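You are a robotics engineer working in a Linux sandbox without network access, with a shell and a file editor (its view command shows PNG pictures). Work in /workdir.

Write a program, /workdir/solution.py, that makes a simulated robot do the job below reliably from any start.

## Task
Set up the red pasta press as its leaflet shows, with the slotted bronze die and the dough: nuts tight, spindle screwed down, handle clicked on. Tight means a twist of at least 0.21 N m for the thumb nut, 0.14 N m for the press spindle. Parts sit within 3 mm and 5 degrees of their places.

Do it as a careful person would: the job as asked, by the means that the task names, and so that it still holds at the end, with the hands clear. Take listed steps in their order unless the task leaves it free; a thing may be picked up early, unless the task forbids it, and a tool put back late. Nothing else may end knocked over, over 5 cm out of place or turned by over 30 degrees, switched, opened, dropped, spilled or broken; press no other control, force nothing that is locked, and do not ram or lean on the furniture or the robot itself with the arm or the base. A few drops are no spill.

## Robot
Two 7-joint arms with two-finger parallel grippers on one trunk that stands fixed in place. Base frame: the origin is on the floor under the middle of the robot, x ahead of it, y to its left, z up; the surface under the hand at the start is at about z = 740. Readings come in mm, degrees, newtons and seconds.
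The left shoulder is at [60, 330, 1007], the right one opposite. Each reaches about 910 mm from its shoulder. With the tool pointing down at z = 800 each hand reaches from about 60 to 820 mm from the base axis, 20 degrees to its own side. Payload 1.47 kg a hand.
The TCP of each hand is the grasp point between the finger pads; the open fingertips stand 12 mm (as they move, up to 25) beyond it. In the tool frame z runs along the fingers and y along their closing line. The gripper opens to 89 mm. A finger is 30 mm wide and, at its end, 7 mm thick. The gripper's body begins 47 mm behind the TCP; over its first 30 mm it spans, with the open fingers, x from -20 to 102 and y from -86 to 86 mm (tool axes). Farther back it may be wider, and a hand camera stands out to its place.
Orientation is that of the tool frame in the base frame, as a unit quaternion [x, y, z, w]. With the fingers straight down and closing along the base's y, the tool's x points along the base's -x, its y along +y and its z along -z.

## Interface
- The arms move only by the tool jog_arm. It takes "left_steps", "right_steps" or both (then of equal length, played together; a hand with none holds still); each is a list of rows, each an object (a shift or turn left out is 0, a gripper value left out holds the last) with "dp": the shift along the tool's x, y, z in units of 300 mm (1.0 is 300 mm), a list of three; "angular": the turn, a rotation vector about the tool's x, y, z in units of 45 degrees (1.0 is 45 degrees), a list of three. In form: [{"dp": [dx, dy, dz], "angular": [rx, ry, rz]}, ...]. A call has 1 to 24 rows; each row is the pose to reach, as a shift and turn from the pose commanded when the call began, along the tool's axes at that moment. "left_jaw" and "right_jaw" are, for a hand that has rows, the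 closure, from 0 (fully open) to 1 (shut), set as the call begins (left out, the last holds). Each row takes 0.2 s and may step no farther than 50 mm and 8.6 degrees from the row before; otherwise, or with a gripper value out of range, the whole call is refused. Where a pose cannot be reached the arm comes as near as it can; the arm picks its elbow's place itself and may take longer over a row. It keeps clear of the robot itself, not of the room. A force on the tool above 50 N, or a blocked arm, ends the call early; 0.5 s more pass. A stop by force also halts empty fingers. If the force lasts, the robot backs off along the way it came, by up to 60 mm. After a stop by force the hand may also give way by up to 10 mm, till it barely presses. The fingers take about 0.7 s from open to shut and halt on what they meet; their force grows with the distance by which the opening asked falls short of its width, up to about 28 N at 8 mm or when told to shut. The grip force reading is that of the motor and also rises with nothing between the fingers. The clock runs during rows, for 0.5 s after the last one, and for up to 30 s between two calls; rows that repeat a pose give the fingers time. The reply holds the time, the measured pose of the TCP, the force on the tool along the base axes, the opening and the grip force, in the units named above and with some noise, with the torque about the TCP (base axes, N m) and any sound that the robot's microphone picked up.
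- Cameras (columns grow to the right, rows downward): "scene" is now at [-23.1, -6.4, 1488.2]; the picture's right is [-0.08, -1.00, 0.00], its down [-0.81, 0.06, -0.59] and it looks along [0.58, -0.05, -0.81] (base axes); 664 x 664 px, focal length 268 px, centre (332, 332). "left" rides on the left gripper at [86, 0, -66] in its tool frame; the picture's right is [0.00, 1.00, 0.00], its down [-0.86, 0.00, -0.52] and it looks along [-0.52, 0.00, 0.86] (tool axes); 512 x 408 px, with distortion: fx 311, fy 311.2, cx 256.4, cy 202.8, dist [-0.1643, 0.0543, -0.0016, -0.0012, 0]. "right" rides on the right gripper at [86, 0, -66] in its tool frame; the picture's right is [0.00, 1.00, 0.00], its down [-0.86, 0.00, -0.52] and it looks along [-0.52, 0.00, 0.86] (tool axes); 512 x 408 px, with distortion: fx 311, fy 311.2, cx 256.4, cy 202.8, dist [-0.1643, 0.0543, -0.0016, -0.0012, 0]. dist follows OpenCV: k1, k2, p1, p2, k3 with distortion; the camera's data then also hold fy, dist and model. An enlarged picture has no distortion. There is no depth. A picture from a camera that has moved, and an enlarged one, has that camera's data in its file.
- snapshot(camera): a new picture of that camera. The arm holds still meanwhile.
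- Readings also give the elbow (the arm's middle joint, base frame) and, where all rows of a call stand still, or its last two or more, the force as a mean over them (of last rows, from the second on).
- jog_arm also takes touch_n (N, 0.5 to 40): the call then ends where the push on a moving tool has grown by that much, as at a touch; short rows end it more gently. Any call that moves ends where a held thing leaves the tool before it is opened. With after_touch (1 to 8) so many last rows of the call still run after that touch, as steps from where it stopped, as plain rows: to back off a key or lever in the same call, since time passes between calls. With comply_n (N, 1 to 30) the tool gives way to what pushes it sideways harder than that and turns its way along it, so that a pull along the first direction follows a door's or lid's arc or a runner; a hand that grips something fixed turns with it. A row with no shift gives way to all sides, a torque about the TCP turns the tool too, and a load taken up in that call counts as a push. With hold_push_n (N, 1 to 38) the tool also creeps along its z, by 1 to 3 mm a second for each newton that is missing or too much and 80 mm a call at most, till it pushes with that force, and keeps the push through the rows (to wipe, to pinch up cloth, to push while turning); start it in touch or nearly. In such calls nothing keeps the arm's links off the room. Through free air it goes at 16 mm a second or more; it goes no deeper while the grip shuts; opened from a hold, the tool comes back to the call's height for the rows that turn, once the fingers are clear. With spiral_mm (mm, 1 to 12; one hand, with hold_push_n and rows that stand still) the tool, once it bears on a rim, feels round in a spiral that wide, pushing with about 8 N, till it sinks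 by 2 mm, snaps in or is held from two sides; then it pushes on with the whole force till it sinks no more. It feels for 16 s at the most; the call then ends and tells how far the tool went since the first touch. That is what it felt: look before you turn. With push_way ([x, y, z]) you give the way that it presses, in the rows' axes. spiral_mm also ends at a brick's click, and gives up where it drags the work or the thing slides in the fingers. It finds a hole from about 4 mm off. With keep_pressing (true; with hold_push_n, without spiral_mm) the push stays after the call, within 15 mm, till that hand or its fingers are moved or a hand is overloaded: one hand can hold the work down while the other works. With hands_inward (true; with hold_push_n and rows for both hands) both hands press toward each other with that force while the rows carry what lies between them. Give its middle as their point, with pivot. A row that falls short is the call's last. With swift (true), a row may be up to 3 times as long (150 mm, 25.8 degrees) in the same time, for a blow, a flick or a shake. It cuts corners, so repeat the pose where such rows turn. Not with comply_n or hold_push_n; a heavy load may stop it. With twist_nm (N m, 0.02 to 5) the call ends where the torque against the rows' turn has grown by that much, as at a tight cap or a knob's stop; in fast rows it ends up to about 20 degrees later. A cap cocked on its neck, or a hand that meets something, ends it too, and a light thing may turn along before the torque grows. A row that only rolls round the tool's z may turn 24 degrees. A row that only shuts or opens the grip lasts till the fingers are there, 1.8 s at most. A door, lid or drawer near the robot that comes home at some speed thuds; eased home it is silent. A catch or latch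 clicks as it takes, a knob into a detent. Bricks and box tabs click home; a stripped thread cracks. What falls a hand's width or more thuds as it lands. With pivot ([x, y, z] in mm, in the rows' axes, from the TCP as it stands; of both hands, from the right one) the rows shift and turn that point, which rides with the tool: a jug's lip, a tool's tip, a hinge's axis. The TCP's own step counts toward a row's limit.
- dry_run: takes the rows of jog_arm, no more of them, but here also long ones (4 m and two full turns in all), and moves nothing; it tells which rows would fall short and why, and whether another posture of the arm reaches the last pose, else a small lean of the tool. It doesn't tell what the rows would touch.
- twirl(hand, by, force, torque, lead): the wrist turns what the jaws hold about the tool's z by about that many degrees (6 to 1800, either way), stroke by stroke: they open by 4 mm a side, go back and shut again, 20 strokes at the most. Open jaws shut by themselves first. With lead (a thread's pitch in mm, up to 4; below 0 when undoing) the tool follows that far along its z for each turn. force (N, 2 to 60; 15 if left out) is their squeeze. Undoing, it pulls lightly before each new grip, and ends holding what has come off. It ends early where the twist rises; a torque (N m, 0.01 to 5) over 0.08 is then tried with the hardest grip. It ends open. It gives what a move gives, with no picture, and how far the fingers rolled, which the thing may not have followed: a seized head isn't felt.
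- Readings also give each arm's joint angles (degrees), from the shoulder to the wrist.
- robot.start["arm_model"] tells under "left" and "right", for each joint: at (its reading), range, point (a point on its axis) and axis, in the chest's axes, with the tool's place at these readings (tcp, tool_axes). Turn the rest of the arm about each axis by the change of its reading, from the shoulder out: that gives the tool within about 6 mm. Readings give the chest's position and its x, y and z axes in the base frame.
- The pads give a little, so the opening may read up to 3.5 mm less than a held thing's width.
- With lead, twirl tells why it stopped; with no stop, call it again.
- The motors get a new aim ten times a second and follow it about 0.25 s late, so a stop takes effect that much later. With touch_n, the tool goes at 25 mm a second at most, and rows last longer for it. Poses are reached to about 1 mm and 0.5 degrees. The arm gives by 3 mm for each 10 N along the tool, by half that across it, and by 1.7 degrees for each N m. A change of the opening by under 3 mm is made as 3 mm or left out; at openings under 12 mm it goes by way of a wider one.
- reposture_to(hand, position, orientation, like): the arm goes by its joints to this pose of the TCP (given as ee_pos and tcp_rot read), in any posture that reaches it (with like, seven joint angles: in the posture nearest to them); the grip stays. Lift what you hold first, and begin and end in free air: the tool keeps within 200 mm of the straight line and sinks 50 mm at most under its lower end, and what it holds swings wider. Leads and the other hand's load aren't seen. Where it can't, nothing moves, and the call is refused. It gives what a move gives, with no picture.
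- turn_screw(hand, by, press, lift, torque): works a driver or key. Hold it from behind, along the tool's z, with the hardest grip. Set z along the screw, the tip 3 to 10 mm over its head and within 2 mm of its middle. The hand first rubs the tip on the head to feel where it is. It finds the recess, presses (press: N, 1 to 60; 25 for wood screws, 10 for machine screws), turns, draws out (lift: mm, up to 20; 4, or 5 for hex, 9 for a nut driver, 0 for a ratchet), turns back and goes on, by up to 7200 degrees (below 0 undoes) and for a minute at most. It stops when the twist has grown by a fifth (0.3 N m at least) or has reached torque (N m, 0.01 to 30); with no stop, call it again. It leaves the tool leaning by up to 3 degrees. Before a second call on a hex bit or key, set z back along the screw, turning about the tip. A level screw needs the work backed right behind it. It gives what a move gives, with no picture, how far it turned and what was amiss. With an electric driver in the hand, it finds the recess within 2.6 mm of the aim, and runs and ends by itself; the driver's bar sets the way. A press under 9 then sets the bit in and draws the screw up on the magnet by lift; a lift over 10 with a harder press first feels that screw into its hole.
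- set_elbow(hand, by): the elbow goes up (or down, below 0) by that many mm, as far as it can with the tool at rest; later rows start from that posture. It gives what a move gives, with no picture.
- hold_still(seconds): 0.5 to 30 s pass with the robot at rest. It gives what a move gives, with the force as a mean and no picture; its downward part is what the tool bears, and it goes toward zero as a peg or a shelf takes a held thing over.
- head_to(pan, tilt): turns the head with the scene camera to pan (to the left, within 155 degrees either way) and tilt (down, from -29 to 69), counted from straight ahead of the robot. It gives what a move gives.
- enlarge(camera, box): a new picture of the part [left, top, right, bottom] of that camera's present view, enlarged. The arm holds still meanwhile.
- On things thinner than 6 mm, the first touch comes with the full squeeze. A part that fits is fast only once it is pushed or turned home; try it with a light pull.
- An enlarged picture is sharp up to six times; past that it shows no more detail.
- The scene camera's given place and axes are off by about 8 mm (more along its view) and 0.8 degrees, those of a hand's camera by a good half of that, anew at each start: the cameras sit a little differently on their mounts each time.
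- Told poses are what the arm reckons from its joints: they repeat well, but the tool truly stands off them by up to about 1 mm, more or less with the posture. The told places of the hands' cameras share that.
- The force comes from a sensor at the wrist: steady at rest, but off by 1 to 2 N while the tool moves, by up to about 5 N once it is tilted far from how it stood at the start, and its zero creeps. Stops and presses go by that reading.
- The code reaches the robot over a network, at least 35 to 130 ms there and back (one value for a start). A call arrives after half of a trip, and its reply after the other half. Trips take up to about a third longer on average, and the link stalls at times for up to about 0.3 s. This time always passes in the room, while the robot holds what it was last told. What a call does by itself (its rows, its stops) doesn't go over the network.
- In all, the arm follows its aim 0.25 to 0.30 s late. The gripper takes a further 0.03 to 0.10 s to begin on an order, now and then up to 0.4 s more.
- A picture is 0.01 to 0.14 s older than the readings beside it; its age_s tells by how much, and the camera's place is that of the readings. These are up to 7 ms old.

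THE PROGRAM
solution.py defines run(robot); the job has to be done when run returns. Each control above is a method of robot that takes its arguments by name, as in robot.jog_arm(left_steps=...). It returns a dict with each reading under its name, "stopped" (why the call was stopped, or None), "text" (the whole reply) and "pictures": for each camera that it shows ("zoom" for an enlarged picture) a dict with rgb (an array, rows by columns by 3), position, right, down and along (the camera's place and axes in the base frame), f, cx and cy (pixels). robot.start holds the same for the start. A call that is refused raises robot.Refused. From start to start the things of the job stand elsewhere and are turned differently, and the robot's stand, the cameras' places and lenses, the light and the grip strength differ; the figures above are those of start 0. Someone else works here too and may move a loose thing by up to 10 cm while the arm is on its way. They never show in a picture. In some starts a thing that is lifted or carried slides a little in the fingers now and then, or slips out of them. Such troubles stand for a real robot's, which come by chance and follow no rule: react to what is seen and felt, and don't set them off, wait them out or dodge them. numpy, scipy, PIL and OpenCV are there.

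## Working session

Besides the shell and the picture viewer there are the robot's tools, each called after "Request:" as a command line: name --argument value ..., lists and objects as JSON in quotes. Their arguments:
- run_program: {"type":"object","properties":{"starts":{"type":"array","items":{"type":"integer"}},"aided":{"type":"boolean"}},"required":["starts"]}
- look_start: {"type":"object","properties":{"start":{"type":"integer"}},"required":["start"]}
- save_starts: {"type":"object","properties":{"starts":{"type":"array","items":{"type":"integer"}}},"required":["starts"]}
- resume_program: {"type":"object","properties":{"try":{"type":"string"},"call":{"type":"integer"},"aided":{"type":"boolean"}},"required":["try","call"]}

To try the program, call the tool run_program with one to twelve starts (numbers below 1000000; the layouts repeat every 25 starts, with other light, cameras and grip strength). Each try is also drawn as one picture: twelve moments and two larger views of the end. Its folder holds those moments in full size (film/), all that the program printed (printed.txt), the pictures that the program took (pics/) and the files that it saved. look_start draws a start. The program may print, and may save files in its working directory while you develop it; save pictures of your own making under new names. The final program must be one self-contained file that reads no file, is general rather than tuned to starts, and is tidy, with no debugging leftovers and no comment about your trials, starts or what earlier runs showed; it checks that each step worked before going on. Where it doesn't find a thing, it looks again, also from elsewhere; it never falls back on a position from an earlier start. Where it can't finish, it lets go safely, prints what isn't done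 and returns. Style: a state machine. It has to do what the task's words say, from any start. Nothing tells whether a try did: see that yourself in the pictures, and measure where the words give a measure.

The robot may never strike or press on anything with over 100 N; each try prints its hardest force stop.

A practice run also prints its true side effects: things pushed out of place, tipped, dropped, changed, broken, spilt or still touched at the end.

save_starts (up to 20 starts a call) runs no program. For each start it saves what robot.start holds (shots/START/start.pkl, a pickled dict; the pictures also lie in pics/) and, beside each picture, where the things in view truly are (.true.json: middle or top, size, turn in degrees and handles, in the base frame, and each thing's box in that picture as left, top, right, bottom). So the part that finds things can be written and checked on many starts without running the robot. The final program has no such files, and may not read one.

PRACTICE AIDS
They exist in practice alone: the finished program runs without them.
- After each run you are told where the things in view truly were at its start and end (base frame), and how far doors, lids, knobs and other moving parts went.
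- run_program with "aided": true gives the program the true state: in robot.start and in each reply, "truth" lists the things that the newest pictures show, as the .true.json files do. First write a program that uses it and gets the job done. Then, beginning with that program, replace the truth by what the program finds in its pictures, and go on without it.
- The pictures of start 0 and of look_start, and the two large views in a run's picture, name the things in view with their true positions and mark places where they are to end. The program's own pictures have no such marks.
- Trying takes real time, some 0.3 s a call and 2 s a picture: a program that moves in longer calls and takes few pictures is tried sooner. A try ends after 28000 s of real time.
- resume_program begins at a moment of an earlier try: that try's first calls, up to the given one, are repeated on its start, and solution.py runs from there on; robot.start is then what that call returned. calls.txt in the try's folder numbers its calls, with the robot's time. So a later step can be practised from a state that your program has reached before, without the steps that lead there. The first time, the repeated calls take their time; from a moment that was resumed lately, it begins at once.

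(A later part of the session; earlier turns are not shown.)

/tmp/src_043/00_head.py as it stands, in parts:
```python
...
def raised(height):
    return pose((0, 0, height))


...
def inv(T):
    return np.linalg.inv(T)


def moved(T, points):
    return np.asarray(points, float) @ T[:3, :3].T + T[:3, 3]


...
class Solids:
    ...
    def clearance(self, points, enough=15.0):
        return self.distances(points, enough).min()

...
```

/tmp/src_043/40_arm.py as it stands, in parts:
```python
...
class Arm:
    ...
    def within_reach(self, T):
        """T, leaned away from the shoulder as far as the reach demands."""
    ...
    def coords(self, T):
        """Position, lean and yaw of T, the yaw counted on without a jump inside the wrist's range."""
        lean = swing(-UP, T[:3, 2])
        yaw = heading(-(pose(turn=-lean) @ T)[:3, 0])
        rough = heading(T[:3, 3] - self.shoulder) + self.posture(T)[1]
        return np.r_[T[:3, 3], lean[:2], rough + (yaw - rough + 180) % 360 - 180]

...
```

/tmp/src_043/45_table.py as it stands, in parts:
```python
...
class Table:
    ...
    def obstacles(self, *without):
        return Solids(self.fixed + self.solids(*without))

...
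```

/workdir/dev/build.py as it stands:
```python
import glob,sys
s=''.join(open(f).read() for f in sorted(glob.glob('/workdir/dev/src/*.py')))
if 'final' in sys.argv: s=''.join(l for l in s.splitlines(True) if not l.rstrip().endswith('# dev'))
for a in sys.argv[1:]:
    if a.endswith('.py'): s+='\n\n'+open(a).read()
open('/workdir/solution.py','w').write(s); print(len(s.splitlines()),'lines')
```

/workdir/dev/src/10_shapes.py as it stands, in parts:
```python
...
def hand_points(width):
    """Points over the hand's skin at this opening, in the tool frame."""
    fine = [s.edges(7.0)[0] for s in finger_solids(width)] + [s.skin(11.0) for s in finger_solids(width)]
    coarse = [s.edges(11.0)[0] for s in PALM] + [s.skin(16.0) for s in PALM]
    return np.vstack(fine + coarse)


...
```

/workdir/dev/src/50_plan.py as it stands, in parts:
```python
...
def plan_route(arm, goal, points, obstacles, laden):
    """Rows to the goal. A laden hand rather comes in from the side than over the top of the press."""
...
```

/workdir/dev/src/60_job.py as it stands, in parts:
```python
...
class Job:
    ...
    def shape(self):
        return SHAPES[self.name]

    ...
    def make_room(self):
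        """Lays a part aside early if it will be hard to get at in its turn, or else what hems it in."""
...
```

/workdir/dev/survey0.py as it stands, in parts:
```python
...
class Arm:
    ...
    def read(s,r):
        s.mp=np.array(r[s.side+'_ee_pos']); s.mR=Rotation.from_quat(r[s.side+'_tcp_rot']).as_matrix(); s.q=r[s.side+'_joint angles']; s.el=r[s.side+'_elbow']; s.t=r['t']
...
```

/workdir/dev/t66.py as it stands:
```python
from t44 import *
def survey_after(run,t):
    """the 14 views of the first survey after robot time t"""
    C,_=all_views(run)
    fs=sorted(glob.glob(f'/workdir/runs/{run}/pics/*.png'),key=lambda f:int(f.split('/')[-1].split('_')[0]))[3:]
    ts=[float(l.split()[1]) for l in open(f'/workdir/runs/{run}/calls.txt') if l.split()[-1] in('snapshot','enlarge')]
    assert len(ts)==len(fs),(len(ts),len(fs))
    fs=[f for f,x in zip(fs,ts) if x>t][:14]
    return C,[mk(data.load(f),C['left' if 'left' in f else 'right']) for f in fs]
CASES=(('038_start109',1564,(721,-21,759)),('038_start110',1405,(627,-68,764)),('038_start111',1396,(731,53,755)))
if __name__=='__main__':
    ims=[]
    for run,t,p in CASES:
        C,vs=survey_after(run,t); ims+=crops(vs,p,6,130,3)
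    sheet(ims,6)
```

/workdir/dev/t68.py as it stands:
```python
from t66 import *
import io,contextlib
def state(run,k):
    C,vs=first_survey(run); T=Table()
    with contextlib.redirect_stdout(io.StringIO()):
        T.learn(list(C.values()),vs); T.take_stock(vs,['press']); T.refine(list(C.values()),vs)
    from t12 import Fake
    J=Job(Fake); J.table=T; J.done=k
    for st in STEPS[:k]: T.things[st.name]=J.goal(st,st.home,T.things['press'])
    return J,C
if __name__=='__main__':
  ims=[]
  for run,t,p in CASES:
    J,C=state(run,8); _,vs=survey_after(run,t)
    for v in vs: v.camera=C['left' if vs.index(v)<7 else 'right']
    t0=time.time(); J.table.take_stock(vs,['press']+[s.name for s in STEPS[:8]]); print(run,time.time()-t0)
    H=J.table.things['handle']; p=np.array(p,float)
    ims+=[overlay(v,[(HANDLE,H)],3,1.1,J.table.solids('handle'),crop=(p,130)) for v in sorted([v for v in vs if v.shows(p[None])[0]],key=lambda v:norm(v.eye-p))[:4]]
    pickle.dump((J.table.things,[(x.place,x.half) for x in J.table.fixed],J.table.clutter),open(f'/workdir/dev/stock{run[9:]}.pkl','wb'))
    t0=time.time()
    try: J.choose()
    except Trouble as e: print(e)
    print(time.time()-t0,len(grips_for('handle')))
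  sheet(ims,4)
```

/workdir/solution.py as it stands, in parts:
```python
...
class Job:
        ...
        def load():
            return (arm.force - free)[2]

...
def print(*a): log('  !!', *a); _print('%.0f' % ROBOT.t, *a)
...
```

View /workdir/runs/047_start16/film.png

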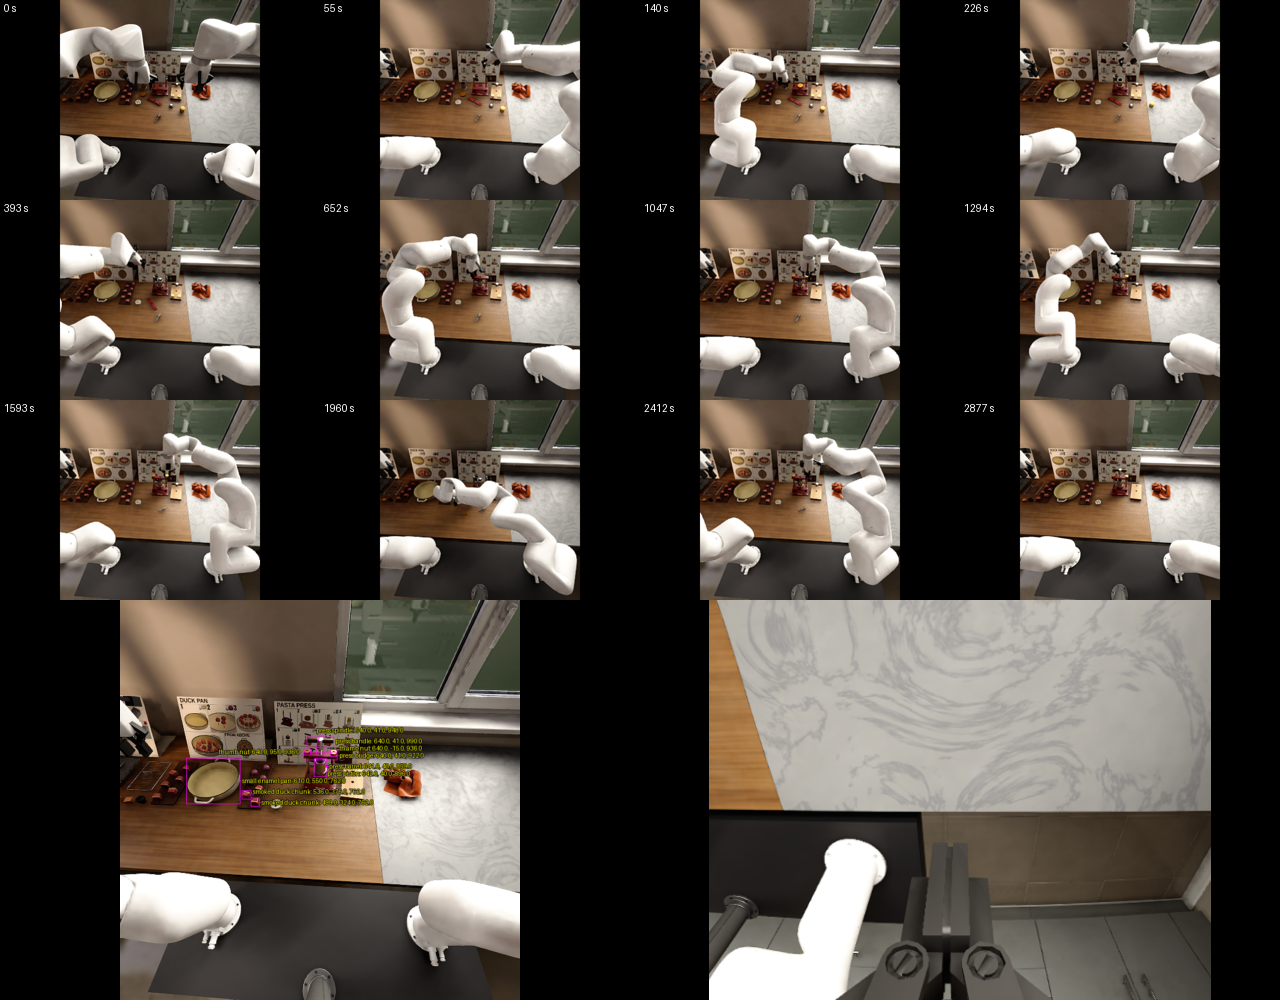

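```bash
cd /workdir/dev; export OMP_NUM_THREADS=1; cat ../runs/043_start15/printed.txt; cat t14.py; ls; sed -n '/^PRESS/,/^BLOCK/p' src/10_shapes.py
```

```text
spindle: there is no clear way
spindle: there is no clear way
spindle: there is no clear way
spindle: there is no clear way
spindle: there is no clear way
spindle: there is no clear way
spindle: there is no clear way
spindle: there is no clear way
The hands stay where they are: there is no clear way
Not done: die, barrel, dough, piston, bridge, first nut, second nut, spindle, handle
from dv import *
from t12 import Fake
def load(s):
    J=Job(Fake); th,fx,cl=pickle.load(open(f'/workdir/dev/stock{s}.pkl','rb')); T=J.table
    T.things=th; T.fixed=[Solid(p,h) for p,h in fx]; T.clutter=cl; return J
if __name__=='__main__':
  import io,contextlib
  for s in map(int,sys.argv[1:]):
    J=load(s); print('== start',s); state=J.make_room; t0=time.time(); n=0
    while J.done<9 and n<30:
        n+=1; f=io.StringIO()
        try:
            with contextlib.redirect_stdout(f): state=state()
        except Trouble as e: print('  TROUBLE',J.name,e); break
        if state==J.fetch:
            if J.transfer.cost>4 or J.then==J.put_down: print(f.getvalue(),end='')
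            J.table.things[J.name]=J.transfer.place.part; state=J.make_room
            if J.then==J.seat: J.table.things[J.name]=J.goal(J.step,J.step.home); J.done+=1; state=J.choose
    worst=99
    for arm in J.arms:
        for place, yaw, pitch in SURVEY:
            T = spun(yaw * arm.sign) @ pose(turn=(0, -pitch, 0)) @ DOWN
            X=arm.within_reach(pose(np.multiply(place, (1, arm.sign, 1)) + UP*25 - moved(T, CAMERA)) @ T)
            worst=min(worst,arm.clearance(X,hand_points(OPEN),J.table.obstacles(),99))
    print('   %.0fs survey clearance %.0f'%(time.time()-t0,worst),flush=True)
build.py
cal.pkl
cal19.pkl
cal19b.pkl
data.py
dv.py
ed.py
exp.py
exp_drop.py
exp_face.py
exp_flip.py
exp_slip.py
exp_truth.py
final_v1.py
hooks.py
kin.py
last.sh
lg.sh
lib0.py
mont.py
rec.py
s16.txt
src
stock0.pkl
stock1.pkl
stock10.pkl
stock109.pkl
stock11.pkl
stock110.pkl
stock111.pkl
stock12.pkl
stock132.pkl
stock2.pkl
stock3.pkl
stock4.pkl
stock5.pkl
stock6.pkl
stock7.pkl
stock8.pkl
stock9.pkl
survey0.py
t1.py
t10.py
t11.py
t12.py
t13.py
t14.py
t15.py
t16.py
t17.py
t18.py
t19.py
t2.py
t20.py
t21.py
t22.py
t23.py
t24.py
t25.py
t26.py
t27.py
t28.py
t29.py
t3.py
t30.py
t31.py
t32.py
t33.py
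t34.py
t4.py
t40.py
t41.py
t42.py
t43.py
t44.py
t45.py
t46.py
t47.py
t48.py
t5.py
t50.py
t51.py
t52.py
t53.py
t54.py
t55.py
t56.py
t57.py
t58.py
t59.py
t6.py
t60.py
t61.py
t62.py
t63.py
t64.py
t65.py
t66.py
t67.py
t68.py
t69.py
t7.py
t70.py
t71.py
t72.py
t73.py
t74.py
t75.py
t76.py
t77.py
t78.py
t79.py
t8.py
t80.py
t81.py
t82.py
t83.py
t84.py
t85.py
t86.py
t87.py
t88.py
t89.py
t9.py
t90.py
t91.py
t92.py
vis0.py
zs.py
PRESS = Shape(
    [box((-79, 79), (-48.5, 48.5), (0, 11.5), 'red'), box((-68, 68), (-36, 36), (62, 74), 'red'),
     rod(33, (74, 79), 'red', 27)]
    + [rod(r, z, c, at=(x, 0)) for x in (-POST, POST)
       for r, z, c in ((11, (11.5, 62), 'red'), (6.5, (74, 175.3), None), (4, (175.3, 200.3), 'steel'))]
    + [rod(5, (11.5, 15.5), 'steel', at=(x, y)) for x in (-68, 68) for y in (-38, 38)],
    holes=[(0, 0, 74, 17)], folds=2, step=4.0)
BLOCK = Shape([box((-50, 50), (-95, 95), (0, 26), 'pine')], holes=[(0, 0, 26, 7)], folds=2, step=5.0)
```

```bash
cd /workdir/dev; export OMP_NUM_THREADS=1; python3 build.py final; python3 -m py_compile ../solution.py; awk 'length>120{print FILENAME": "FNR}' ../solution.py; grep -n "log(\|# dev\|pickle\|open(" ../solution.py; python3 - <<'E'
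import ast,re
s=open('/workdir/solution.py').read(); t=ast.parse(s)
names=set()
for n in ast.walk(t):
    if isinstance(n,(ast.FunctionDef,ast.ClassDef)): names.add(n.name)
    if isinstance(n,ast.Name) and isinstance(n.ctx,ast.Store): names.add(n.id)
    if isinstance(n,ast.alias): names.add((n.asname or n.name).split('.')[0])
    if isinstance(n,ast.Attribute) and isinstance(n.ctx,ast.Store): names.add(n.attr)
print([n for n in sorted(names) if len(re.findall(r'\b'+n+r'\b',s))<2])
E
```

```text
1991 lines
446:            self.blurred[blur] = np.log(cv2.GaussianBlur(self.rgb.astype(np.float32), (0, 0), blur) + 10)
[]
```

```bash
cd /workdir/dev; export OMP_NUM_THREADS=1; python3 build.py hooks.py >/dev/null; cat dv.py | head -20; cat t12.py | head -20; cat > t93.py <<'E'
from t68 import *
J,C=state('043_start15',0); T=J.table
pickle.dump((T.things,[(x.place,x.half) for x in T.fixed],T.clutter),open('/workdir/dev/stock15.pkl','wb'))
T.scores={k:1 for k in T.things}
print(T.things['spindle'].round(2), T.things['press'].round(1))
st=J.make_room(); print(st.__name__,J.name,J.then.__name__)
_,arm,grip,pick,place=J.transfer
arm.aim=arm.tcp=arm.within_reach(raised(30)@pick.part@grip.tool); arm.width=grip.width
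points=np.vstack([hand_points(round(grip.width)),moved(inv(grip.tool),J.shape.hull)])
ob=T.obstacles(J.name)
print('clearance',arm.clearance(arm.aim,points,ob))
rows=plan_route(arm,arm.within_reach(raised(25)@place.part@grip.tool),points,ob,True)
for R in rows: print(arm.coords(R).round(), round(arm.clearance(R,points,ob,35),1))
E
time python3 t93.py; python3 build.py final
```

```text
import glob,sys,time,pickle
sys.path.insert(0,'/workdir/dev')
for f in sorted(glob.glob('/workdir/dev/src/*.py')): exec(compile(open(f).read(),f,'exec'))
import data
from PIL import Image
np.set_printoptions(precision=2, suppress=True, linewidth=200)
MOUNT=np.eye(4); MOUNT[:3,:3]=np.array([[0,1,0],[-.8561,0,-.5168],[-.5168,0,.8561]]).T; MOUNT[:3,3]=(86,0,-66)
def mk(pic,cam,w=88.9,base=None):
    if base is not None: return View(pic,cam,base.tool,w)
    ax=np.array([pic['right'],pic['down'],pic['along']]).T
    return View(pic,cam,pose(pic['position'],Rotation.from_matrix(ax).as_rotvec(degrees=True))@inv(MOUNT),w)
def cam(e):
    c=Camera(); c.shift,c.turn=np.array(e[:3],float),np.array(e[3:],float); return c
def oldcam(e):
    E=MOUNT@pose(e[:3],e[3:])@inv(MOUNT); return cam(np.r_[E[:3,3],turn_of(E)])
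def overlay(v,items,S=2,gain=1.3,others=(),crop=None,rot=False):
    im=cv2.resize(np.clip(255*(v.rgb/255.*gain)**.7,0,255).astype(np.uint8),None,fx=S,fy=S,interpolation=cv2.INTER_CUBIC)
    for sh,T in items:
        t=Trace(v,sh,T,2,list(others))
        if len(t.points):
from dv import *
class Fake:
    Refused=KeyError
    start=pickle.load(open('/workdir/shots/1/start.pkl','rb'))
def stock(s):
    S=data.survey(s); J=Job(Fake); C=[a.camera for a in J.arms]; vs=[mk(p,c) for k,c in zip(S,C) for p in S[k]]
    J.table.learn(C,vs); J.table.take_stock(vs,['press']); J.table.refine(C,vs)
    pickle.dump((J.table.things,[(x.place,x.half) for x in J.table.fixed],J.table.clutter),open(f'/workdir/dev/stock{s}.pkl','wb'))
if __name__=='__main__':
  import io,contextlib
  for s in map(int,sys.argv[1:]):
    t0=time.time(); f=io.StringIO()
    with contextlib.redirect_stdout(f): stock(s)
    th=pickle.load(open(f'/workdir/dev/stock{s}.pkl','rb'))[0]; tr=data.truth(s); line=''
    for l in f.getvalue().splitlines():
        n=[k for k in SHAPES if l.startswith('  found '+k+' ')][0]; sc=l.split(n)[1].split()[0]
        c=[t['centre'] for t in tr if n.split()[-1] in t['name'] and ('four' in t['name'])==(n=='spare die')]
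        e=min(norm(moved(th[n],SHAPES[n].middle)-x) for x in c) if n in th and c and n not in('press','block') else 0
        line+=f" {n[:4]} {sc[1:]}"+(' MISSING' if n not in th else f' ERR{e:.0f}' if e>3 else '')
    print(s,line,'%.0fs'%(time.time()-t0),flush=True)
[[ -0.07  -0.6    0.8  667.44]
 [ -0.06   0.8    0.59  -2.4 ]
 [ -1.    -0.01  -0.1  763.26]
 [  0.     0.     0.     1.  ]] [[  0.   -1.   -0.  639.2]
 [  1.    0.   -0.   42.4]
 [  0.   -0.    1.  740. ]
 [  0.    0.    0.    1. ]]
   plan spindle left put_down cost 3.0 2.41 0.7 w 14 21 30 [714.0, 36.0, 789.0, -7.0, 2.0, 127.0] [403.0, 32.0, 786.0, 9.0, -5.0, 120.0]
fetch spindle put_down
clearance 2.8353391544805095
   way out [29.13, 7.18, 0.0] 19.88
[714.  36. 819.  -7.   2. 127.] 2.8
[720.  37. 819.  -8.   1. 127.] 3.2
[725.  38. 819.  -8.  -0. 127.] 5.5
[731.  40. 819.  -8.  -1. 127.] 10.3
[737.  41. 819.  -9.  -2. 127.] 16.0
[743.  43. 819.  -9.  -2. 127.] 21.7
[743.  43. 819.  -9.  -2. 127.] 21.7
[743.  43. 825.  -9.  -3. 127.] 20.3
[743.  43. 831.  -9.  -3. 127.] 19.9
[743.  43. 837.  -9.  -3. 127.] 20.0
[743.  43. 843.  -9.  -3. 127.] 20.1
[743.  43. 849. -10.  -4. 127.] 21.0
[743.  43. 855. -10.  -4. 127.] 22.8
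[743.  43. 861. -10.  -4. 127.] 25.8
[743.  43. 874. -10.  -5. 127.] 34.1
[743.  43. 902. -11.  -6. 126.] 35.0
[743.  43. 944. -11.  -8. 126.] 35.0
[743.  43. 986. -12.  -9. 126.] 35.0
[743.  43. 996. -12. -10. 126.] 35.0
[701.  42. 996. -10.  -9. 125.] 27.7
[668.  40. 996.  -8.  -9. 125.] 21.5
[642.  40. 996.  -6.  -8. 124.] 33.2
[602.  39. 996.  -3.  -8. 124.] 35.0
[560.  37. 996.  -1.  -7. 123.] 35.0
[518.  36. 996.   2.  -7. 122.] 35.0
[476.  35. 996.   4.  -6. 122.] 35.0
[434.  33. 996.   7.  -6. 121.] 35.0
[403.  32. 996.   9.  -5. 120.] 35.0
[403.  32. 954.   9.  -5. 120.] 35.0
[403.  32. 912.   9.  -5. 120.] 35.0
[403.  32. 870.   9.  -5. 120.] 35.0
[403.  32. 847.   9.  -5. 120.] 35.0
[403.  32. 841.   9.  -5. 120.] 35.0
[403.  32. 835.   9.  -5. 120.] 35.0
[403.  32. 829.   9.  -5. 120.] 35.0
[403.  32. 823.   9.  -5. 120.] 35.0
[403.  32. 817.   9.  -5. 120.] 31.2
[403.  32. 811.   9.  -5. 120.] 25.2
[403.  32. 811.   9.  -5. 120.] 25.0
1991 lines
real	2m21.234s
user	2m20.042s
sys	0m1.702s
```

```bash
cd /workdir/dev; python3 build.py final; python3 -m py_compile ../solution.py; cp ../solution.py final_v2.py; rm -rf /tmp/src_048; cp -r src /tmp/src_048; grep -c "# dev" ../solution.py
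```

```text
1991 lines
0
```

Request:
run_program --starts '[19,20,21,22,23,24]'

```text
start 19: the program ran to its end; ended at 1393 s after 621 calls; force stops 0; side effects: none; picture: runs/048_start19/film.png
truly, at the start (base frame, mm): slotted bronze die middle [683.0, 243.0, 749.0], turned 70.0 degrees; press barrel middle [595.0, 272.0, 777.0], turned -75.0 degrees; pasta dough middle [440.0, 192.0, 765.0], turned 75.0 degrees; press piston middle [537.0, 62.0, 754.0], turned 1.0 degrees; press bridge middle [456.0, -58.0, 747.0], turned -155.0 degrees; thumb nut middle [586.0, -30.0, 773.0], turned 86.0 degrees; thumb nut middle [582.0, -90.0, 773.0], turned 86.0 degrees; press spindle middle [718.0, 18.0, 752.0], turned -48.0 degrees; press handle middle [724.0, -71.0, 781.0], turned -94.0 degrees
truly, at the end (base frame, mm): press barrel middle [641.0, 90.0, 859.0], turned -116.0 degrees; press piston middle [641.0, 89.0, 896.0], turned 20.0 degrees; press bridge middle [640.0, 90.0, 922.0], turned 90.0 degrees; thumb nut middle [640.0, 35.0, 936.0], turned -40.0 degrees; thumb nut middle [640.0, 145.0, 936.0], turned 47.0 degrees; press spindle middle [640.0, 90.0, 948.0], turned -133.0 degrees; press handle middle [640.0, 90.0, 990.0], turned 90.0 degrees; smoked duck chunk middle [536.0, 426.0, 762.0], turned -103.0 degrees; smoked duck chunk middle [499.0, 374.0, 762.0], turned 87.0 degrees; small enamel pan middle [610.0, 600.0, 762.0], turned -90.0 degrees; smoked duck chunk middle [610.0, 426.0, 762.0], turned 104.0 degrees; smoked duck chunk middle [573.0, 374.0, 762.0], turned 77.0 degrees
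barrel: it is not where it was
The press is set up.

start 20: the program ran to its end; ended at 1235 s after 563 calls; force stops 0; side effects: none; picture: runs/048_start20/film.png
truly, at the start (base frame, mm): slotted bronze die middle [469.0, 207.0, 749.0], turned -75.0 degrees; press barrel middle [689.0, 266.0, 777.0], turned -94.0 degrees; pasta dough middle [440.0, -25.0, 765.0], turned 137.0 degrees; press piston middle [724.0, 72.0, 754.0], turned -159.0 degrees; press bridge middle [478.0, 99.0, 747.0], turned 154.0 degrees; thumb nut middle [538.0, -89.0, 773.0], turned 95.0 degrees; thumb nut middle [543.0, -149.0, 773.0], turned 95.0 degrees; press spindle middle [700.0, 169.0, 756.0], turned -19.0 degrees; press handle middle [680.0, -108.0, 781.0], turned -85.0 degrees; press parts block middle [610.0, -113.0, 758.0], turned -85.0 degrees
truly, at the end (base frame, mm): press barrel middle [641.0, 90.0, 859.0], turned -135.0 degrees; press piston middle [642.0, 90.0, 896.0], turned -129.0 degrees; press bridge middle [639.0, 89.0, 922.0], turned 90.0 degrees; thumb nut middle [640.0, 35.0, 936.0], turned 35.0 degrees; thumb nut middle [640.0, 145.0, 936.0], turned 63.0 degrees; press spindle middle [639.0, 89.0, 948.0], turned 178.0 degrees; press handle middle [639.0, 89.0, 990.0], turned 90.0 degrees; smoked duck chunk middle [536.0, 426.0, 762.0], turned -103.0 degrees; smoked duck chunk middle [499.0, 374.0, 762.0], turned 87.0 degrees; small enamel pan middle [610.0, 600.0, 762.0], turned -90.0 degrees; smoked duck chunk middle [610.0, 426.0, 762.0], turned 104.0 degrees; smoked duck chunk middle [573.0, 374.0, 762.0], turned 77.0 degrees
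The press is set up.

start 21: the program ran to its end; ended at 1375 s after 632 calls; force stops 0; side effects: none; picture: runs/048_start21/film.png
truly, at the start (base frame, mm): slotted bronze die middle [396.0, 69.0, 749.0], turned -31.0 degrees; press barrel middle [706.0, 140.0, 777.0], turned -95.0 degrees; pasta dough middle [723.0, 54.0, 765.0], turned -88.0 degrees; press piston middle [526.0, -87.0, 754.0], turned -78.0 degrees; press bridge middle [395.0, -162.0, 747.0], turned 93.0 degrees; thumb nut middle [591.0, -223.0, 773.0], turned 82.0 degrees; thumb nut middle [583.0, -282.0, 773.0], turned 82.0 degrees; press spindle middle [493.0, 47.0, 752.0], turned -18.0 degrees; press handle middle [725.0, -272.0, 781.0], turned -98.0 degrees; four-hole die middle [495.0, 130.0, 749.0], turned -90.0 degrees; smoked duck chunk middle [499.0, 224.0, 762.0], turned 87.0 degrees; smoked duck chunk middle [573.0, 224.0, 762.0], turned 77.0 degrees; smoked duck chunk middle [536.0, 276.0, 762.0], turned -103.0 degrees; press parts block middle [656.0, -262.0, 758.0], turned -98.0 degrees
truly, at the end (base frame, mm): press barrel middle [640.0, -60.0, 859.0], turned -85.0 degrees; press piston middle [640.0, -59.0, 896.0], turned -98.0 degrees; press bridge middle [640.0, -59.0, 922.0], turned 90.0 degrees; thumb nut middle [640.0, -115.0, 936.0], turned 23.0 degrees; thumb nut middle [640.0, -5.0, 936.0], turned 48.0 degrees; press spindle middle [640.0, -59.0, 948.0], turned -133.0 degrees; press handle middle [640.0, -59.0, 990.0], turned -90.0 degrees; small enamel pan middle [610.0, 450.0, 762.0], turned -90.0 degrees
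dough: it has slipped out of the fingers
The press is set up.

start 22: the program ran to its end; ended at 1250 s after 558 calls; force stops 0; side effects: none; picture: runs/048_start22/film.png
truly, at the start (base frame, mm): slotted bronze die middle [531.0, 150.0, 749.0], turned 150.0 degrees; press barrel middle [627.0, 177.0, 777.0], turned 127.0 degrees; pasta dough middle [725.0, 84.0, 765.0], turned 93.0 degrees; press piston middle [492.0, -14.0, 754.0], turned 77.0 degrees; press bridge middle [392.0, 75.0, 747.0], turned 47.0 degrees; thumb nut middle [551.0, -112.0, 773.0], turned 86.0 degrees; thumb nut middle [547.0, -172.0, 773.0], turned 86.0 degrees; press spindle middle [467.0, -181.0, 752.0], turned -35.0 degrees; press handle middle [689.0, -151.0, 781.0], turned -94.0 degrees; press parts block middle [619.0, -147.0, 758.0], turned -94.0 degrees; four-hole die middle [495.0, 230.0, 749.0], turned -90.0 degrees
truly, at the end (base frame, mm): press barrel middle [641.0, 40.0, 859.0], turned 96.0 degrees; press piston middle [641.0, 39.0, 896.0], turned 86.0 degrees; press bridge middle [640.0, 39.0, 922.0], turned -90.0 degrees; thumb nut middle [640.0, 95.0, 936.0], turned 46.0 degrees; thumb nut middle [640.0, -15.0, 936.0], turned 27.0 degrees; press spindle middle [640.0, 39.0, 948.0], turned 142.0 degrees; press handle middle [640.0, 39.0, 990.0], turned -89.0 degrees; smoked duck chunk middle [536.0, 376.0, 762.0], turned -103.0 degrees; small enamel pan middle [610.0, 550.0, 762.0], turned -90.0 degrees; smoked duck chunk middle [499.0, 324.0, 762.0], turned 87.0 degrees
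The press is set up.

start 23: the program ran to its end; ended at 1200 s after 544 calls; force stops 0; side effects: none; picture: runs/048_start23/film.png
truly, at the start (base frame, mm): slotted bronze die middle [498.0, 152.0, 749.0], turned -151.0 degrees; press barrel middle [671.0, 221.0, 777.0], turned -86.0 degrees; pasta dough middle [513.0, -62.0, 765.0], turned 92.0 degrees; press piston middle [527.0, 72.0, 754.0], turned 94.0 degrees; press bridge middle [478.0, -150.0, 747.0], turned 173.0 degrees; thumb nut middle [592.0, -80.0, 773.0], turned 90.0 degrees; thumb nut middle [592.0, -140.0, 773.0], turned 90.0 degrees; press spindle middle [722.0, 110.0, 752.0], turned 12.0 degrees; press handle middle [732.0, -109.0, 781.0], turned -90.0 degrees; four-hole die middle [495.0, 230.0, 749.0], turned -90.0 degrees; smoked duck chunk middle [499.0, 324.0, 762.0], turned 87.0 degrees
truly, at the end (base frame, mm): press barrel middle [640.0, 39.0, 859.0], turned -127.0 degrees; press piston middle [641.0, 39.0, 896.0], turned 114.0 degrees; press bridge middle [640.0, 39.0, 922.0], turned 90.0 degrees; thumb nut middle [640.0, -15.0, 936.0], turned 33.0 degrees; thumb nut middle [640.0, 95.0, 936.0], turned 40.0 degrees; press spindle middle [640.0, 39.0, 948.0], turned 141.0 degrees; press handle middle [640.0, 39.0, 990.0], turned -90.0 degrees; smoked duck chunk middle [536.0, 376.0, 762.0], turned -103.0 degrees; small enamel pan middle [610.0, 550.0, 762.0], turned -90.0 degrees; smoked duck chunk middle [499.0, 324.0, 762.0], turned 87.0 degrees
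The press is set up.

start 24: the program ran to its end; ended at 1389 s after 676 calls; force stops 0; side effects: none; picture: runs/048_start24/film.png
truly, at the start (base frame, mm): slotted bronze die middle [653.0, 254.0, 749.0], turned 86.0 degrees; press barrel middle [653.0, 170.0, 777.0], turned -48.0 degrees; pasta dough middle [552.0, 46.0, 765.0], turned -179.0 degrees; press piston middle [771.0, 112.0, 754.0], turned 144.0 degrees; press bridge middle [449.0, -120.0, 747.0], turned 110.0 degrees; thumb nut middle [588.0, -126.0, 773.0], turned 90.0 degrees; thumb nut middle [589.0, -186.0, 773.0], turned 90.0 degrees; press spindle middle [548.0, -35.0, 752.0], turned -17.0 degrees; press handle middle [729.0, -155.0, 781.0], turned -90.0 degrees; four-hole die middle [545.0, 230.0, 749.0], turned -90.0 degrees
truly, at the end (base frame, mm): press barrel middle [691.0, 39.0, 859.0], turned -79.0 degrees; press piston middle [692.0, 39.0, 896.0], turned 134.0 degrees; press bridge middle [689.0, 41.0, 922.0], turned 90.0 degrees; thumb nut middle [690.0, 95.0, 936.0], turned 55.0 degrees; thumb nut middle [690.0, -15.0, 936.0], turned 119.0 degrees; press spindle middle [689.0, 41.0, 949.0], turned -79.0 degrees; press handle middle [689.0, 41.0, 990.0], turned -90.0 degrees; smoked duck chunk middle [586.0, 376.0, 762.0], turned -103.0 degrees
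The press is set up.
```

```bash
cd /workdir; cmp solution.py dev/final_v2.py && echo same; for s in 19 20 21 22 23 24; do echo $s $(ls runs/048_start$s/pics/*.png | wc -l) $(ls runs/048_start$s/pics/*.png | tail -1); done; cat dev/zs.py; ls runs | sed 's/.*start//' | sort -nu | tr '\n' ' '; ls shots | sort -n | tr '\n' ' '
```

```text
same
19 97 runs/048_start19/pics/674_zoom.png
20 79 runs/048_start20/pics/616_zoom.png
21 95 runs/048_start21/pics/684_zoom.png
22 77 runs/048_start22/pics/610_zoom.png
23 75 runs/048_start23/pics/595_zoom.png
24 71 runs/048_start24/pics/731_zoom.png
import sys,glob,numpy as np,cv2
from PIL import Image
W_,H_,cols=int(sys.argv[1]),int(sys.argv[2]),int(sys.argv[3]); ims=[]
for a in sys.argv[4:]:
    run,ns=a.split(':')
    for n in ns.split(','):
        i=np.array(Image.open(glob.glob(f'/workdir/runs/{run}/pics/{int(n):03d}_*.png')[0]).convert('RGB')); s=min(W_/i.shape[1],H_/i.shape[0]); i=cv2.resize(i,None,fx=s,fy=s,interpolation=cv2.INTER_AREA if s<1 else cv2.INTER_CUBIC)
        i=np.clip(255*(i/255*1.2)**.8,0,255).astype(np.uint8)[:H_,:W_]
        W=np.zeros((H_,W_,3),np.uint8); W[:i.shape[0],:i.shape[1]]=i; cv2.putText(W,run[4:]+' '+n,(4,16),0,.55,(0,255,255),1); ims.append(W)
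while len(ims)%cols: ims.append(0*ims[0])
Image.fromarray(np.vstack([np.hstack(ims[k:k+cols]) for k in range(0,len(ims),cols)])).save('/tmp/m.png')
0 1 2 3 4 5 6 7 8 9 10 11 12 13 14 15 16 17 18 19 20 21 22 23 24 26 27 28 29 31 32 34 35 36 37 50 51 53 55 56 57 58 59 75 76 77 78 79 80 81 82 83 84 85 86 87 100 101 102 103 104 105 107 108 109 110 111 112 125 126 127 128 129 130 131 132 133 134 135 136 137 154 0 1 2 3 4 5 6 7 8 9 10 11 12 
```

View /workdir/runs/048_start21/film.png

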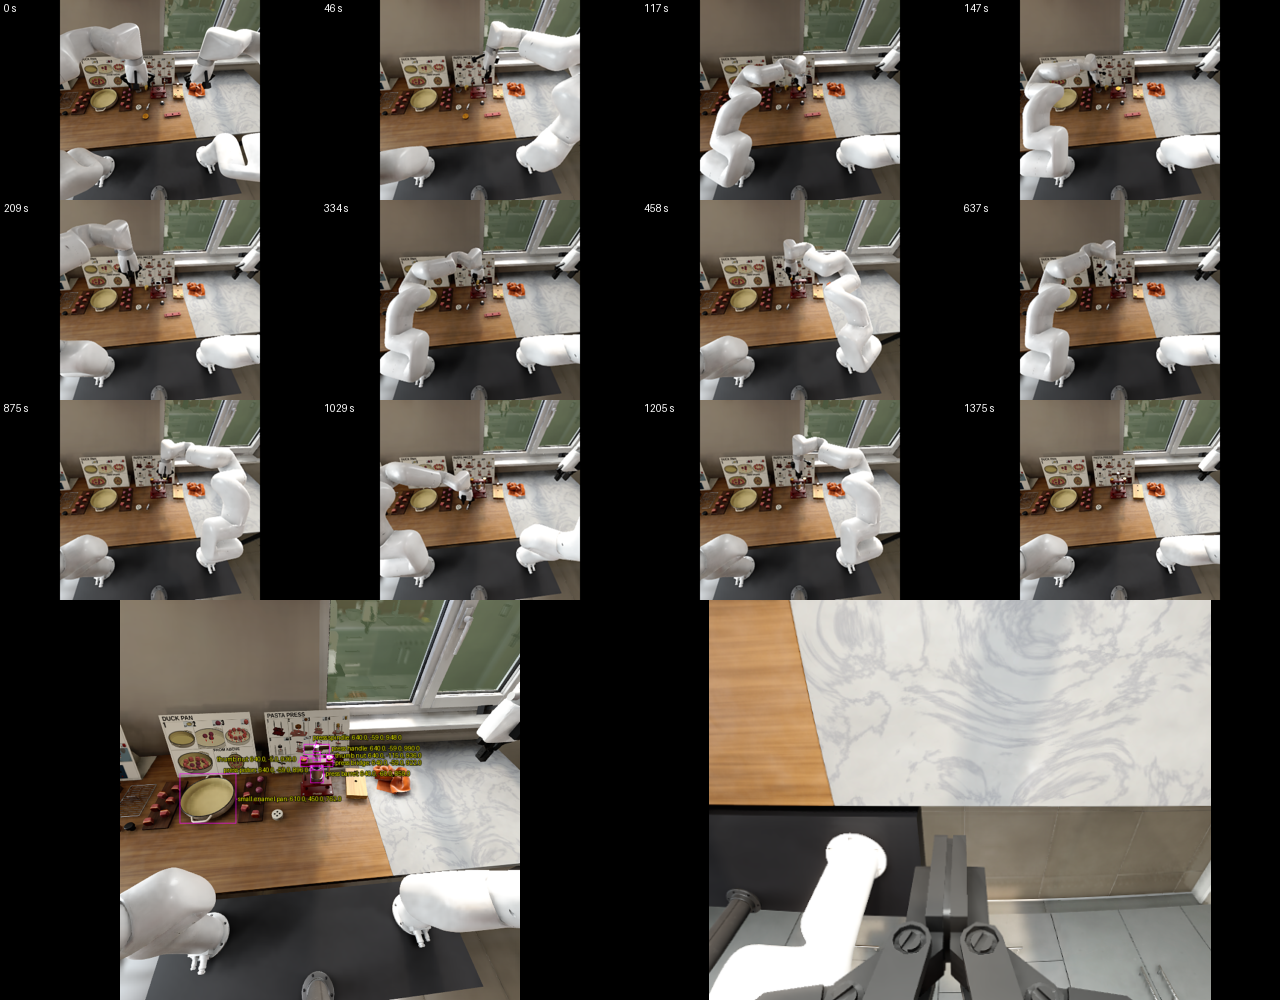

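Request:
run_program --starts '[215,216,203,209]'

```text
start 215: the program ran to its end; ended at 1222 s after 559 calls; force stops 0; side effects: none; picture: runs/049_start215/film.png
truly, at the start (base frame, mm): slotted bronze die middle [605.0, 200.0, 749.0], turned 133.0 degrees; press barrel middle [700.0, 238.0, 777.0], turned -53.0 degrees; pasta dough middle [707.0, 153.0, 765.0], turned 138.0 degrees; press piston middle [521.0, 46.0, 754.0], turned 41.0 degrees; press bridge middle [363.0, -97.0, 747.0], turned 169.0 degrees; thumb nut middle [571.0, -88.0, 773.0], turned 97.0 degrees; thumb nut middle [578.0, -147.0, 773.0], turned 97.0 degrees; press handle middle [713.0, -99.0, 781.0], turned -83.0 degrees
truly, at the end (base frame, mm): press barrel middle [641.0, 40.0, 859.0], turned -63.0 degrees; press piston middle [641.0, 40.0, 896.0], turned 41.0 degrees; press bridge middle [639.0, 40.0, 922.0], turned 90.0 degrees; thumb nut middle [640.0, -15.0, 936.0], turned 38.0 degrees; thumb nut middle [640.0, 95.0, 936.0], turned 45.0 degrees; press spindle middle [639.0, 40.0, 948.0], turned -118.0 degrees; press handle middle [639.0, 40.0, 990.0], turned -90.0 degrees; smoked duck chunk middle [536.0, 376.0, 762.0], turned -103.0 degrees; small enamel pan middle [610.0, 550.0, 762.0], turned -90.0 degrees; smoked duck chunk middle [499.0, 324.0, 762.0], turned 87.0 degrees
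The press is set up.

start 216: the program ran to its end; ended at 1336 s after 600 calls; force stops 0; side effects: none; picture: runs/049_start216/film.png
truly, at the start (base frame, mm): slotted bronze die middle [590.0, 202.0, 749.0], turned 114.0 degrees; press barrel middle [677.0, 205.0, 777.0], turned -62.0 degrees; pasta dough middle [434.0, -157.0, 765.0], turned 164.0 degrees; press piston middle [474.0, -66.0, 754.0], turned 156.0 degrees; press bridge middle [519.0, 84.0, 747.0], turned -117.0 degrees; thumb nut middle [572.0, -78.0, 773.0], turned 85.0 degrees; thumb nut middle [567.0, -138.0, 773.0], turned 85.0 degrees; press spindle middle [352.0, 42.0, 752.0], turned -163.0 degrees; press handle middle [709.0, -121.0, 781.0], turned -95.0 degrees; press parts block middle [639.0, -115.0, 758.0], turned -95.0 degrees; napkin middle [682.0, -353.0, 757.0], its own corners [[725.0, -327.0, 741.0], [776.0, -390.0, 741.0], [659.0, -418.0, 741.0], [615.0, -265.0, 741.0]], 27% lying open
truly, at the end (base frame, mm): press barrel middle [640.0, 40.0, 859.0], turned -102.0 degrees; press piston middle [641.0, 39.0, 896.0], turned 165.0 degrees; press bridge middle [641.0, 40.0, 922.0], turned -90.0 degrees; thumb nut middle [640.0, -15.0, 936.0], turned 31.0 degrees; thumb nut middle [640.0, 95.0, 936.0], turned 20.0 degrees; press spindle middle [641.0, 40.0, 948.0], turned 162.0 degrees; press handle middle [641.0, 40.0, 990.0], turned -90.0 degrees; smoked duck chunk middle [536.0, 376.0, 762.0], turned -103.0 degrees; small enamel pan middle [610.0, 550.0, 762.0], turned -90.0 degrees; smoked duck chunk middle [499.0, 324.0, 762.0], turned 87.0 degrees
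die: it is not where it was
The press is set up.

start 203: the program ran to its end; ended at 1541 s after 652 calls; force stops 0; side effects: none; picture: runs/049_start203/film.png
truly, at the start (base frame, mm): slotted bronze die middle [550.0, 180.0, 749.0], turned -171.0 degrees; press barrel middle [608.0, 278.0, 777.0], turned 163.0 degrees; pasta dough middle [440.0, 63.0, 765.0], turned 92.0 degrees; press piston middle [539.0, 58.0, 754.0], turned -32.0 degrees; press bridge middle [722.0, 113.0, 747.0], turned 77.0 degrees; thumb nut middle [585.0, -40.0, 773.0], turned 90.0 degrees; thumb nut middle [585.0, -100.0, 773.0], turned 90.0 degrees; press spindle middle [550.0, -158.0, 752.0], turned -5.0 degrees; press handle middle [725.0, -70.0, 781.0], turned -90.0 degrees; four-hole die middle [495.0, 280.0, 749.0], turned -90.0 degrees; smoked duck chunk middle [499.0, 374.0, 762.0], turned 87.0 degrees; smoked duck chunk middle [573.0, 374.0, 762.0], turned 77.0 degrees; smoked duck chunk middle [536.0, 426.0, 762.0], turned -103.0 degrees; smoked duck chunk middle [610.0, 426.0, 762.0], turned 104.0 degrees; narrow walnut board middle [610.0, 400.0, 745.0], turned -90.0 degrees; halved shallot middle [647.0, 374.0, 760.0], turned 90.0 degrees
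truly, at the end (base frame, mm): press barrel middle [641.0, 89.0, 859.0], turned 109.0 degrees; press piston middle [642.0, 88.0, 896.0], turned -13.0 degrees; press bridge middle [641.0, 90.0, 922.0], turned 90.0 degrees; thumb nut middle [640.0, 145.0, 936.0], turned 52.0 degrees; thumb nut middle [640.0, 35.0, 936.0], turned 34.0 degrees; press spindle middle [641.0, 90.0, 948.0], turned 141.0 degrees; press handle middle [641.0, 90.0, 990.0], turned 92.0 degrees; smoked duck chunk middle [536.0, 426.0, 762.0], turned -103.0 degrees; smoked duck chunk middle [499.0, 374.0, 762.0], turned 87.0 degrees; small enamel pan middle [610.0, 600.0, 762.0], turned -90.0 degrees; smoked duck chunk middle [610.0, 426.0, 762.0], turned 104.0 degrees; smoked duck chunk middle [573.0, 374.0, 762.0], turned 77.0 degrees
die: it is not where it was
barrel: stopped in row 17 (left hand): the held thing left the tool; the commanded pose is now the measured one
The press is set up.

start 209: the program ran to its end; ended at 1420 s after 641 calls; force stops 0; side effects: none; picture: runs/049_start209/film.png
truly, at the start (base frame, mm): slotted bronze die middle [690.0, 152.0, 749.0], turned 119.0 degrees; press barrel middle [523.0, 142.0, 777.0], turned -6.0 degrees; pasta dough middle [613.0, 168.0, 765.0], turned 26.0 degrees; press piston middle [365.0, -18.0, 754.0], turned 43.0 degrees; press bridge middle [435.0, 54.0, 747.0], turned -6.0 degrees; thumb nut middle [579.0, -85.0, 773.0], turned 91.0 degrees; thumb nut middle [579.0, -145.0, 773.0], turned 91.0 degrees; press spindle middle [550.0, -196.0, 752.0], turned -35.0 degrees; press handle middle [719.0, -114.0, 781.0], turned -89.0 degrees; four-hole die middle [495.0, 230.0, 749.0], turned -90.0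 degrees
truly, at the end (base frame, mm): press barrel middle [641.0, 40.0, 859.0], turned 4.0 degrees; press piston middle [642.0, 40.0, 896.0], turned 63.0 degrees; press bridge middle [641.0, 39.0, 922.0], turned -90.0 degrees; thumb nut middle [640.0, 95.0, 936.0], turned 43.0 degrees; thumb nut middle [640.0, -15.0, 936.0], turned 33.0 degrees; press spindle middle [641.0, 39.0, 948.0], turned -111.0 degrees; press handle middle [641.0, 39.0, 990.0], turned -90.0 degrees; smoked duck chunk middle [536.0, 376.0, 762.0], turned -103.0 degrees; small enamel pan middle [610.0, 550.0, 762.0], turned -90.0 degrees; smoked duck chunk middle [499.0, 324.0, 762.0], turned 87.0 degrees
second nut: it is not where it was
spindle: it is not where it was
The press is set up.
```

```bash
cd /workdir; cmp solution.py dev/final_v2.py && echo same; for r in 048_start19 048_start20 048_start21 048_start22 048_start23 048_start24 049_start215 049_start216 049_start203 049_start209; do python3 - $r <<'E'
import sys,glob,json,os,numpy as np
r=sys.argv[1]; out=[]
for f in sorted(glob.glob(f'/workdir/runs/{r}/pics/*_zoom.json')):
    d=json.load(open(f)); p=np.array(d['position']); out.append('%s(%d,%d,%d)'%(os.path.basename(f)[:3],*p))
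print(r,' '.join(out))
E
done
```

```text
same
048_start19 049(769,229,881) 059(682,15,927) 073(681,15,954) 077(679,257,909) 121(634,204,907) 130(693,23,966) 143(696,22,990) 147(520,164,906) 157(714,47,1030) 170(716,47,1034) 173(602,7,893) 180(721,58,1016) 193(722,58,1033) 198(533,-21,877) 206(640,3,1046) 219(638,4,1052) 223(648,-144,905) 230(655,59,1046) 339(597,220,1067) 343(670,-14,904) 352(639,-49,1044) 474(635,122,1063) 482(718,51,907) 490(473,41,888) 501(531,143,809) 510(640,89,1119) 592(598,167,1092) 598(728,15,907) 608(535,0,860) 621(535,-1,879) 629(639,2,1091) 641(639,0,1091) 674(723,67,1105)
048_start20 050(549,177,881) 060(683,16,925) 074(683,16,954) 078(773,252,909) 087(695,25,969) 100(695,23,991) 104(506,-78,906) 113(715,47,1030) 126(714,48,1035) 130(778,7,892) 138(720,61,1017) 151(723,60,1035) 155(555,62,876) 164(639,4,1044) 178(637,4,1053) 181(596,-213,904) 189(654,61,1045) 312(611,225,1066) 316(602,-143,905) 324(640,-50,1044) 437(615,119,1065) 441(758,278,864) 450(528,-33,865) 460(585,-65,809) 469(638,89,1119) 550(600,167,1093) 558(670,-19,905) 568(516,-26,859) 582(517,-26,880) 590(637,2,1094) 616(714,47,1104)
048_start21 048(461,14,878) 058(682,-134,925) 079(682,-134,945) 083(748,66,908) 092(694,-125,968) 106(693,-127,992) 109(786,31,917) 120(703,-96,1042) 165(784,30,918) 173(702,-97,1041) 186(697,-94,1044) 193(590,-30,893) 200(720,-31,1016) 217(719,-31,1033) 223(389,-75,877) 231(638,26,1045) 244(638,26,1052) 248(667,-281,905) 256(716,-48,1044) 387(637,79,1067) 392(675,-207,905) 400(706,-171,1046) 514(560,-77,1065) 521(565,22,873) 529(485,-63,853) 541(365,142,810) 550(640,-59,1119) 630(551,-56,1093) 637(738,-188,905) 644(639,27,1092) 656(639,27,1093) 684(714,-17,1106)
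048_start22 048(587,219,881) 058(683,116,927) 072(683,115,953) 080(709,147,910) 089(696,-27,967) 103(700,-27,989) 106(807,54,905) 115(715,-3,1030) 128(716,-3,1034) 131(559,-67,893) 139(715,-2,1017) 157(715,-4,1035) 163(452,138,876) 172(641,-47,1044) 185(641,-47,1052) 188(619,-166,903) 196(657,10,1046) 307(601,173,1066) 314(629,-139,904) 321(716,-57,1045) 440(559,17,1069) 444(543,-160,872) 453(487,65,853) 465(367,-143,809) 474(640,37,1120) 556(601,115,1093) 562(694,-100,927) 570(641,101,1113) 581(641,96,1115) 610(693,68,1116)
048_start23 047(555,220,882) 056(684,116,925) 071(684,114,953) 077(756,207,909) 086(696,-26,968) 100(696,-27,991) 103(580,-116,906) 114(715,-3,1029) 127(715,-3,1034) 130(584,6,893) 138(716,-3,1016) 157(715,-3,1032) 161(564,-160,877) 170(641,-46,1045) 184(641,-45,1052) 187(659,-194,903) 195(641,9,1044) 311(611,175,1068) 318(673,-48,904) 326(716,-56,1045) 439(555,10,1069) 446(797,65,895) 454(523,-47,875) 466(367,-143,808) 474(641,39,1118) 555(600,116,1092) 563(732,-58,926) 570(640,101,1114) 595(692,69,1115)
048_start24 050(654,167,881) 060(736,-34,927) 074(735,-34,954) 078(734,141,908) 087(747,-25,967) 101(747,-26,991) 104(612,12,917) 113(756,2,1041) 126(751,7,1045) 129(837,101,905) 138(761,14,1029) 159(753,17,1039) 164(466,-163,889) 173(691,-13,1058) 195(689,-7,1065) 199(659,-180,903) 206(706,10,1046) 319(639,165,1066) 325(655,-172,915) 333(740,42,1059) 545(745,27,1074) 548(567,130,809) 556(688,42,1118) 688(757,47,1104) 693(733,-160,938) 700(689,62,1131) 731(741,12,1116)
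049_start215 050(771,-26,905) 062(445,-59,868) 074(688,188,879) 083(682,-32,925) 097(683,-32,953) 100(764,185,909) 110(695,-23,969) 123(695,-25,990) 126(787,125,906) 135(715,0,1030) 149(716,0,1035) 152(595,4,893) 160(714,0,1017) 177(716,-2,1032) 181(448,-112,878) 190(638,-43,1044) 203(639,-44,1051) 206(644,-200,903) 214(639,10,1044) 347(643,184,1062) 353(650,-55,902) 362(713,-57,1045) 474(609,70,1066) 480(531,109,809) 488(639,43,1119) 568(599,119,1092) 574(705,-48,925) 581(636,101,1115) 609(689,70,1117)
049_start216 050(673,186,881) 097(676,230,883) 108(693,-26,928) 121(696,-26,956) 124(761,191,908) 133(694,-26,967) 147(696,-27,990) 150(489,-222,905) 159(713,-1,1030) 172(713,-1,1035) 175(540,-121,894) 184(715,-2,1015) 197(715,-4,1034) 202(478,7,877) 210(638,-44,1045) 222(640,-46,1045) 232(639,-45,1052) 235(633,-192,903) 243(639,9,1044) 372(641,184,1062) 378(656,-63,904) 385(714,-58,1046) 503(555,12,1067) 509(500,-28,810) 517(640,41,1117) 595(600,117,1092) 602(713,-72,927) 609(639,99,1115) 621(639,100,1115) 651(692,67,1116)
049_start203 055(638,181,879) 101(528,138,880) 110(683,13,925) 124(683,13,954) 127(694,262,909) 177(624,106,906) 186(695,22,967) 198(696,20,990) 202(506,6,906) 209(716,45,1030) 222(715,46,1035) 225(605,2,893) 233(721,57,1017) 253(720,56,1031) 258(719,103,898) 265(641,68,1067) 278(639,80,1073) 285(651,-96,903) 292(654,59,1045) 409(594,217,1070) 414(652,-155,903) 421(638,-53,1046) 539(617,120,1066) 545(421,-264,810) 554(641,89,1118) 638(603,166,1093) 644(726,-3,917) 653(514,35,868) 667(524,42,880) 675(639,0,1092) 707(715,44,1105)
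049_start209 050(742,217,881) 060(683,-35,926) 074(683,-36,953) 082(588,196,909) 091(695,105,969) 105(697,107,990) 112(693,138,906) 122(714,-3,1030) 135(714,-2,1034) 138(420,-84,893) 147(715,-3,1018) 166(717,-3,1032) 170(521,45,876) 179(640,-47,1044) 192(640,-47,1051) 197(644,-141,903) 205(639,9,1046) 326(602,173,1067) 333(660,-116,904) 376(722,-92,903) 383(715,-58,1046) 497(555,8,1067) 502(635,-260,874) 511(500,87,856) 524(366,-143,809) 565(321,-111,811) 574(639,41,1121) 654(600,116,1093) 660(719,-66,927) 667(642,97,1116) 696(693,66,1116)
```

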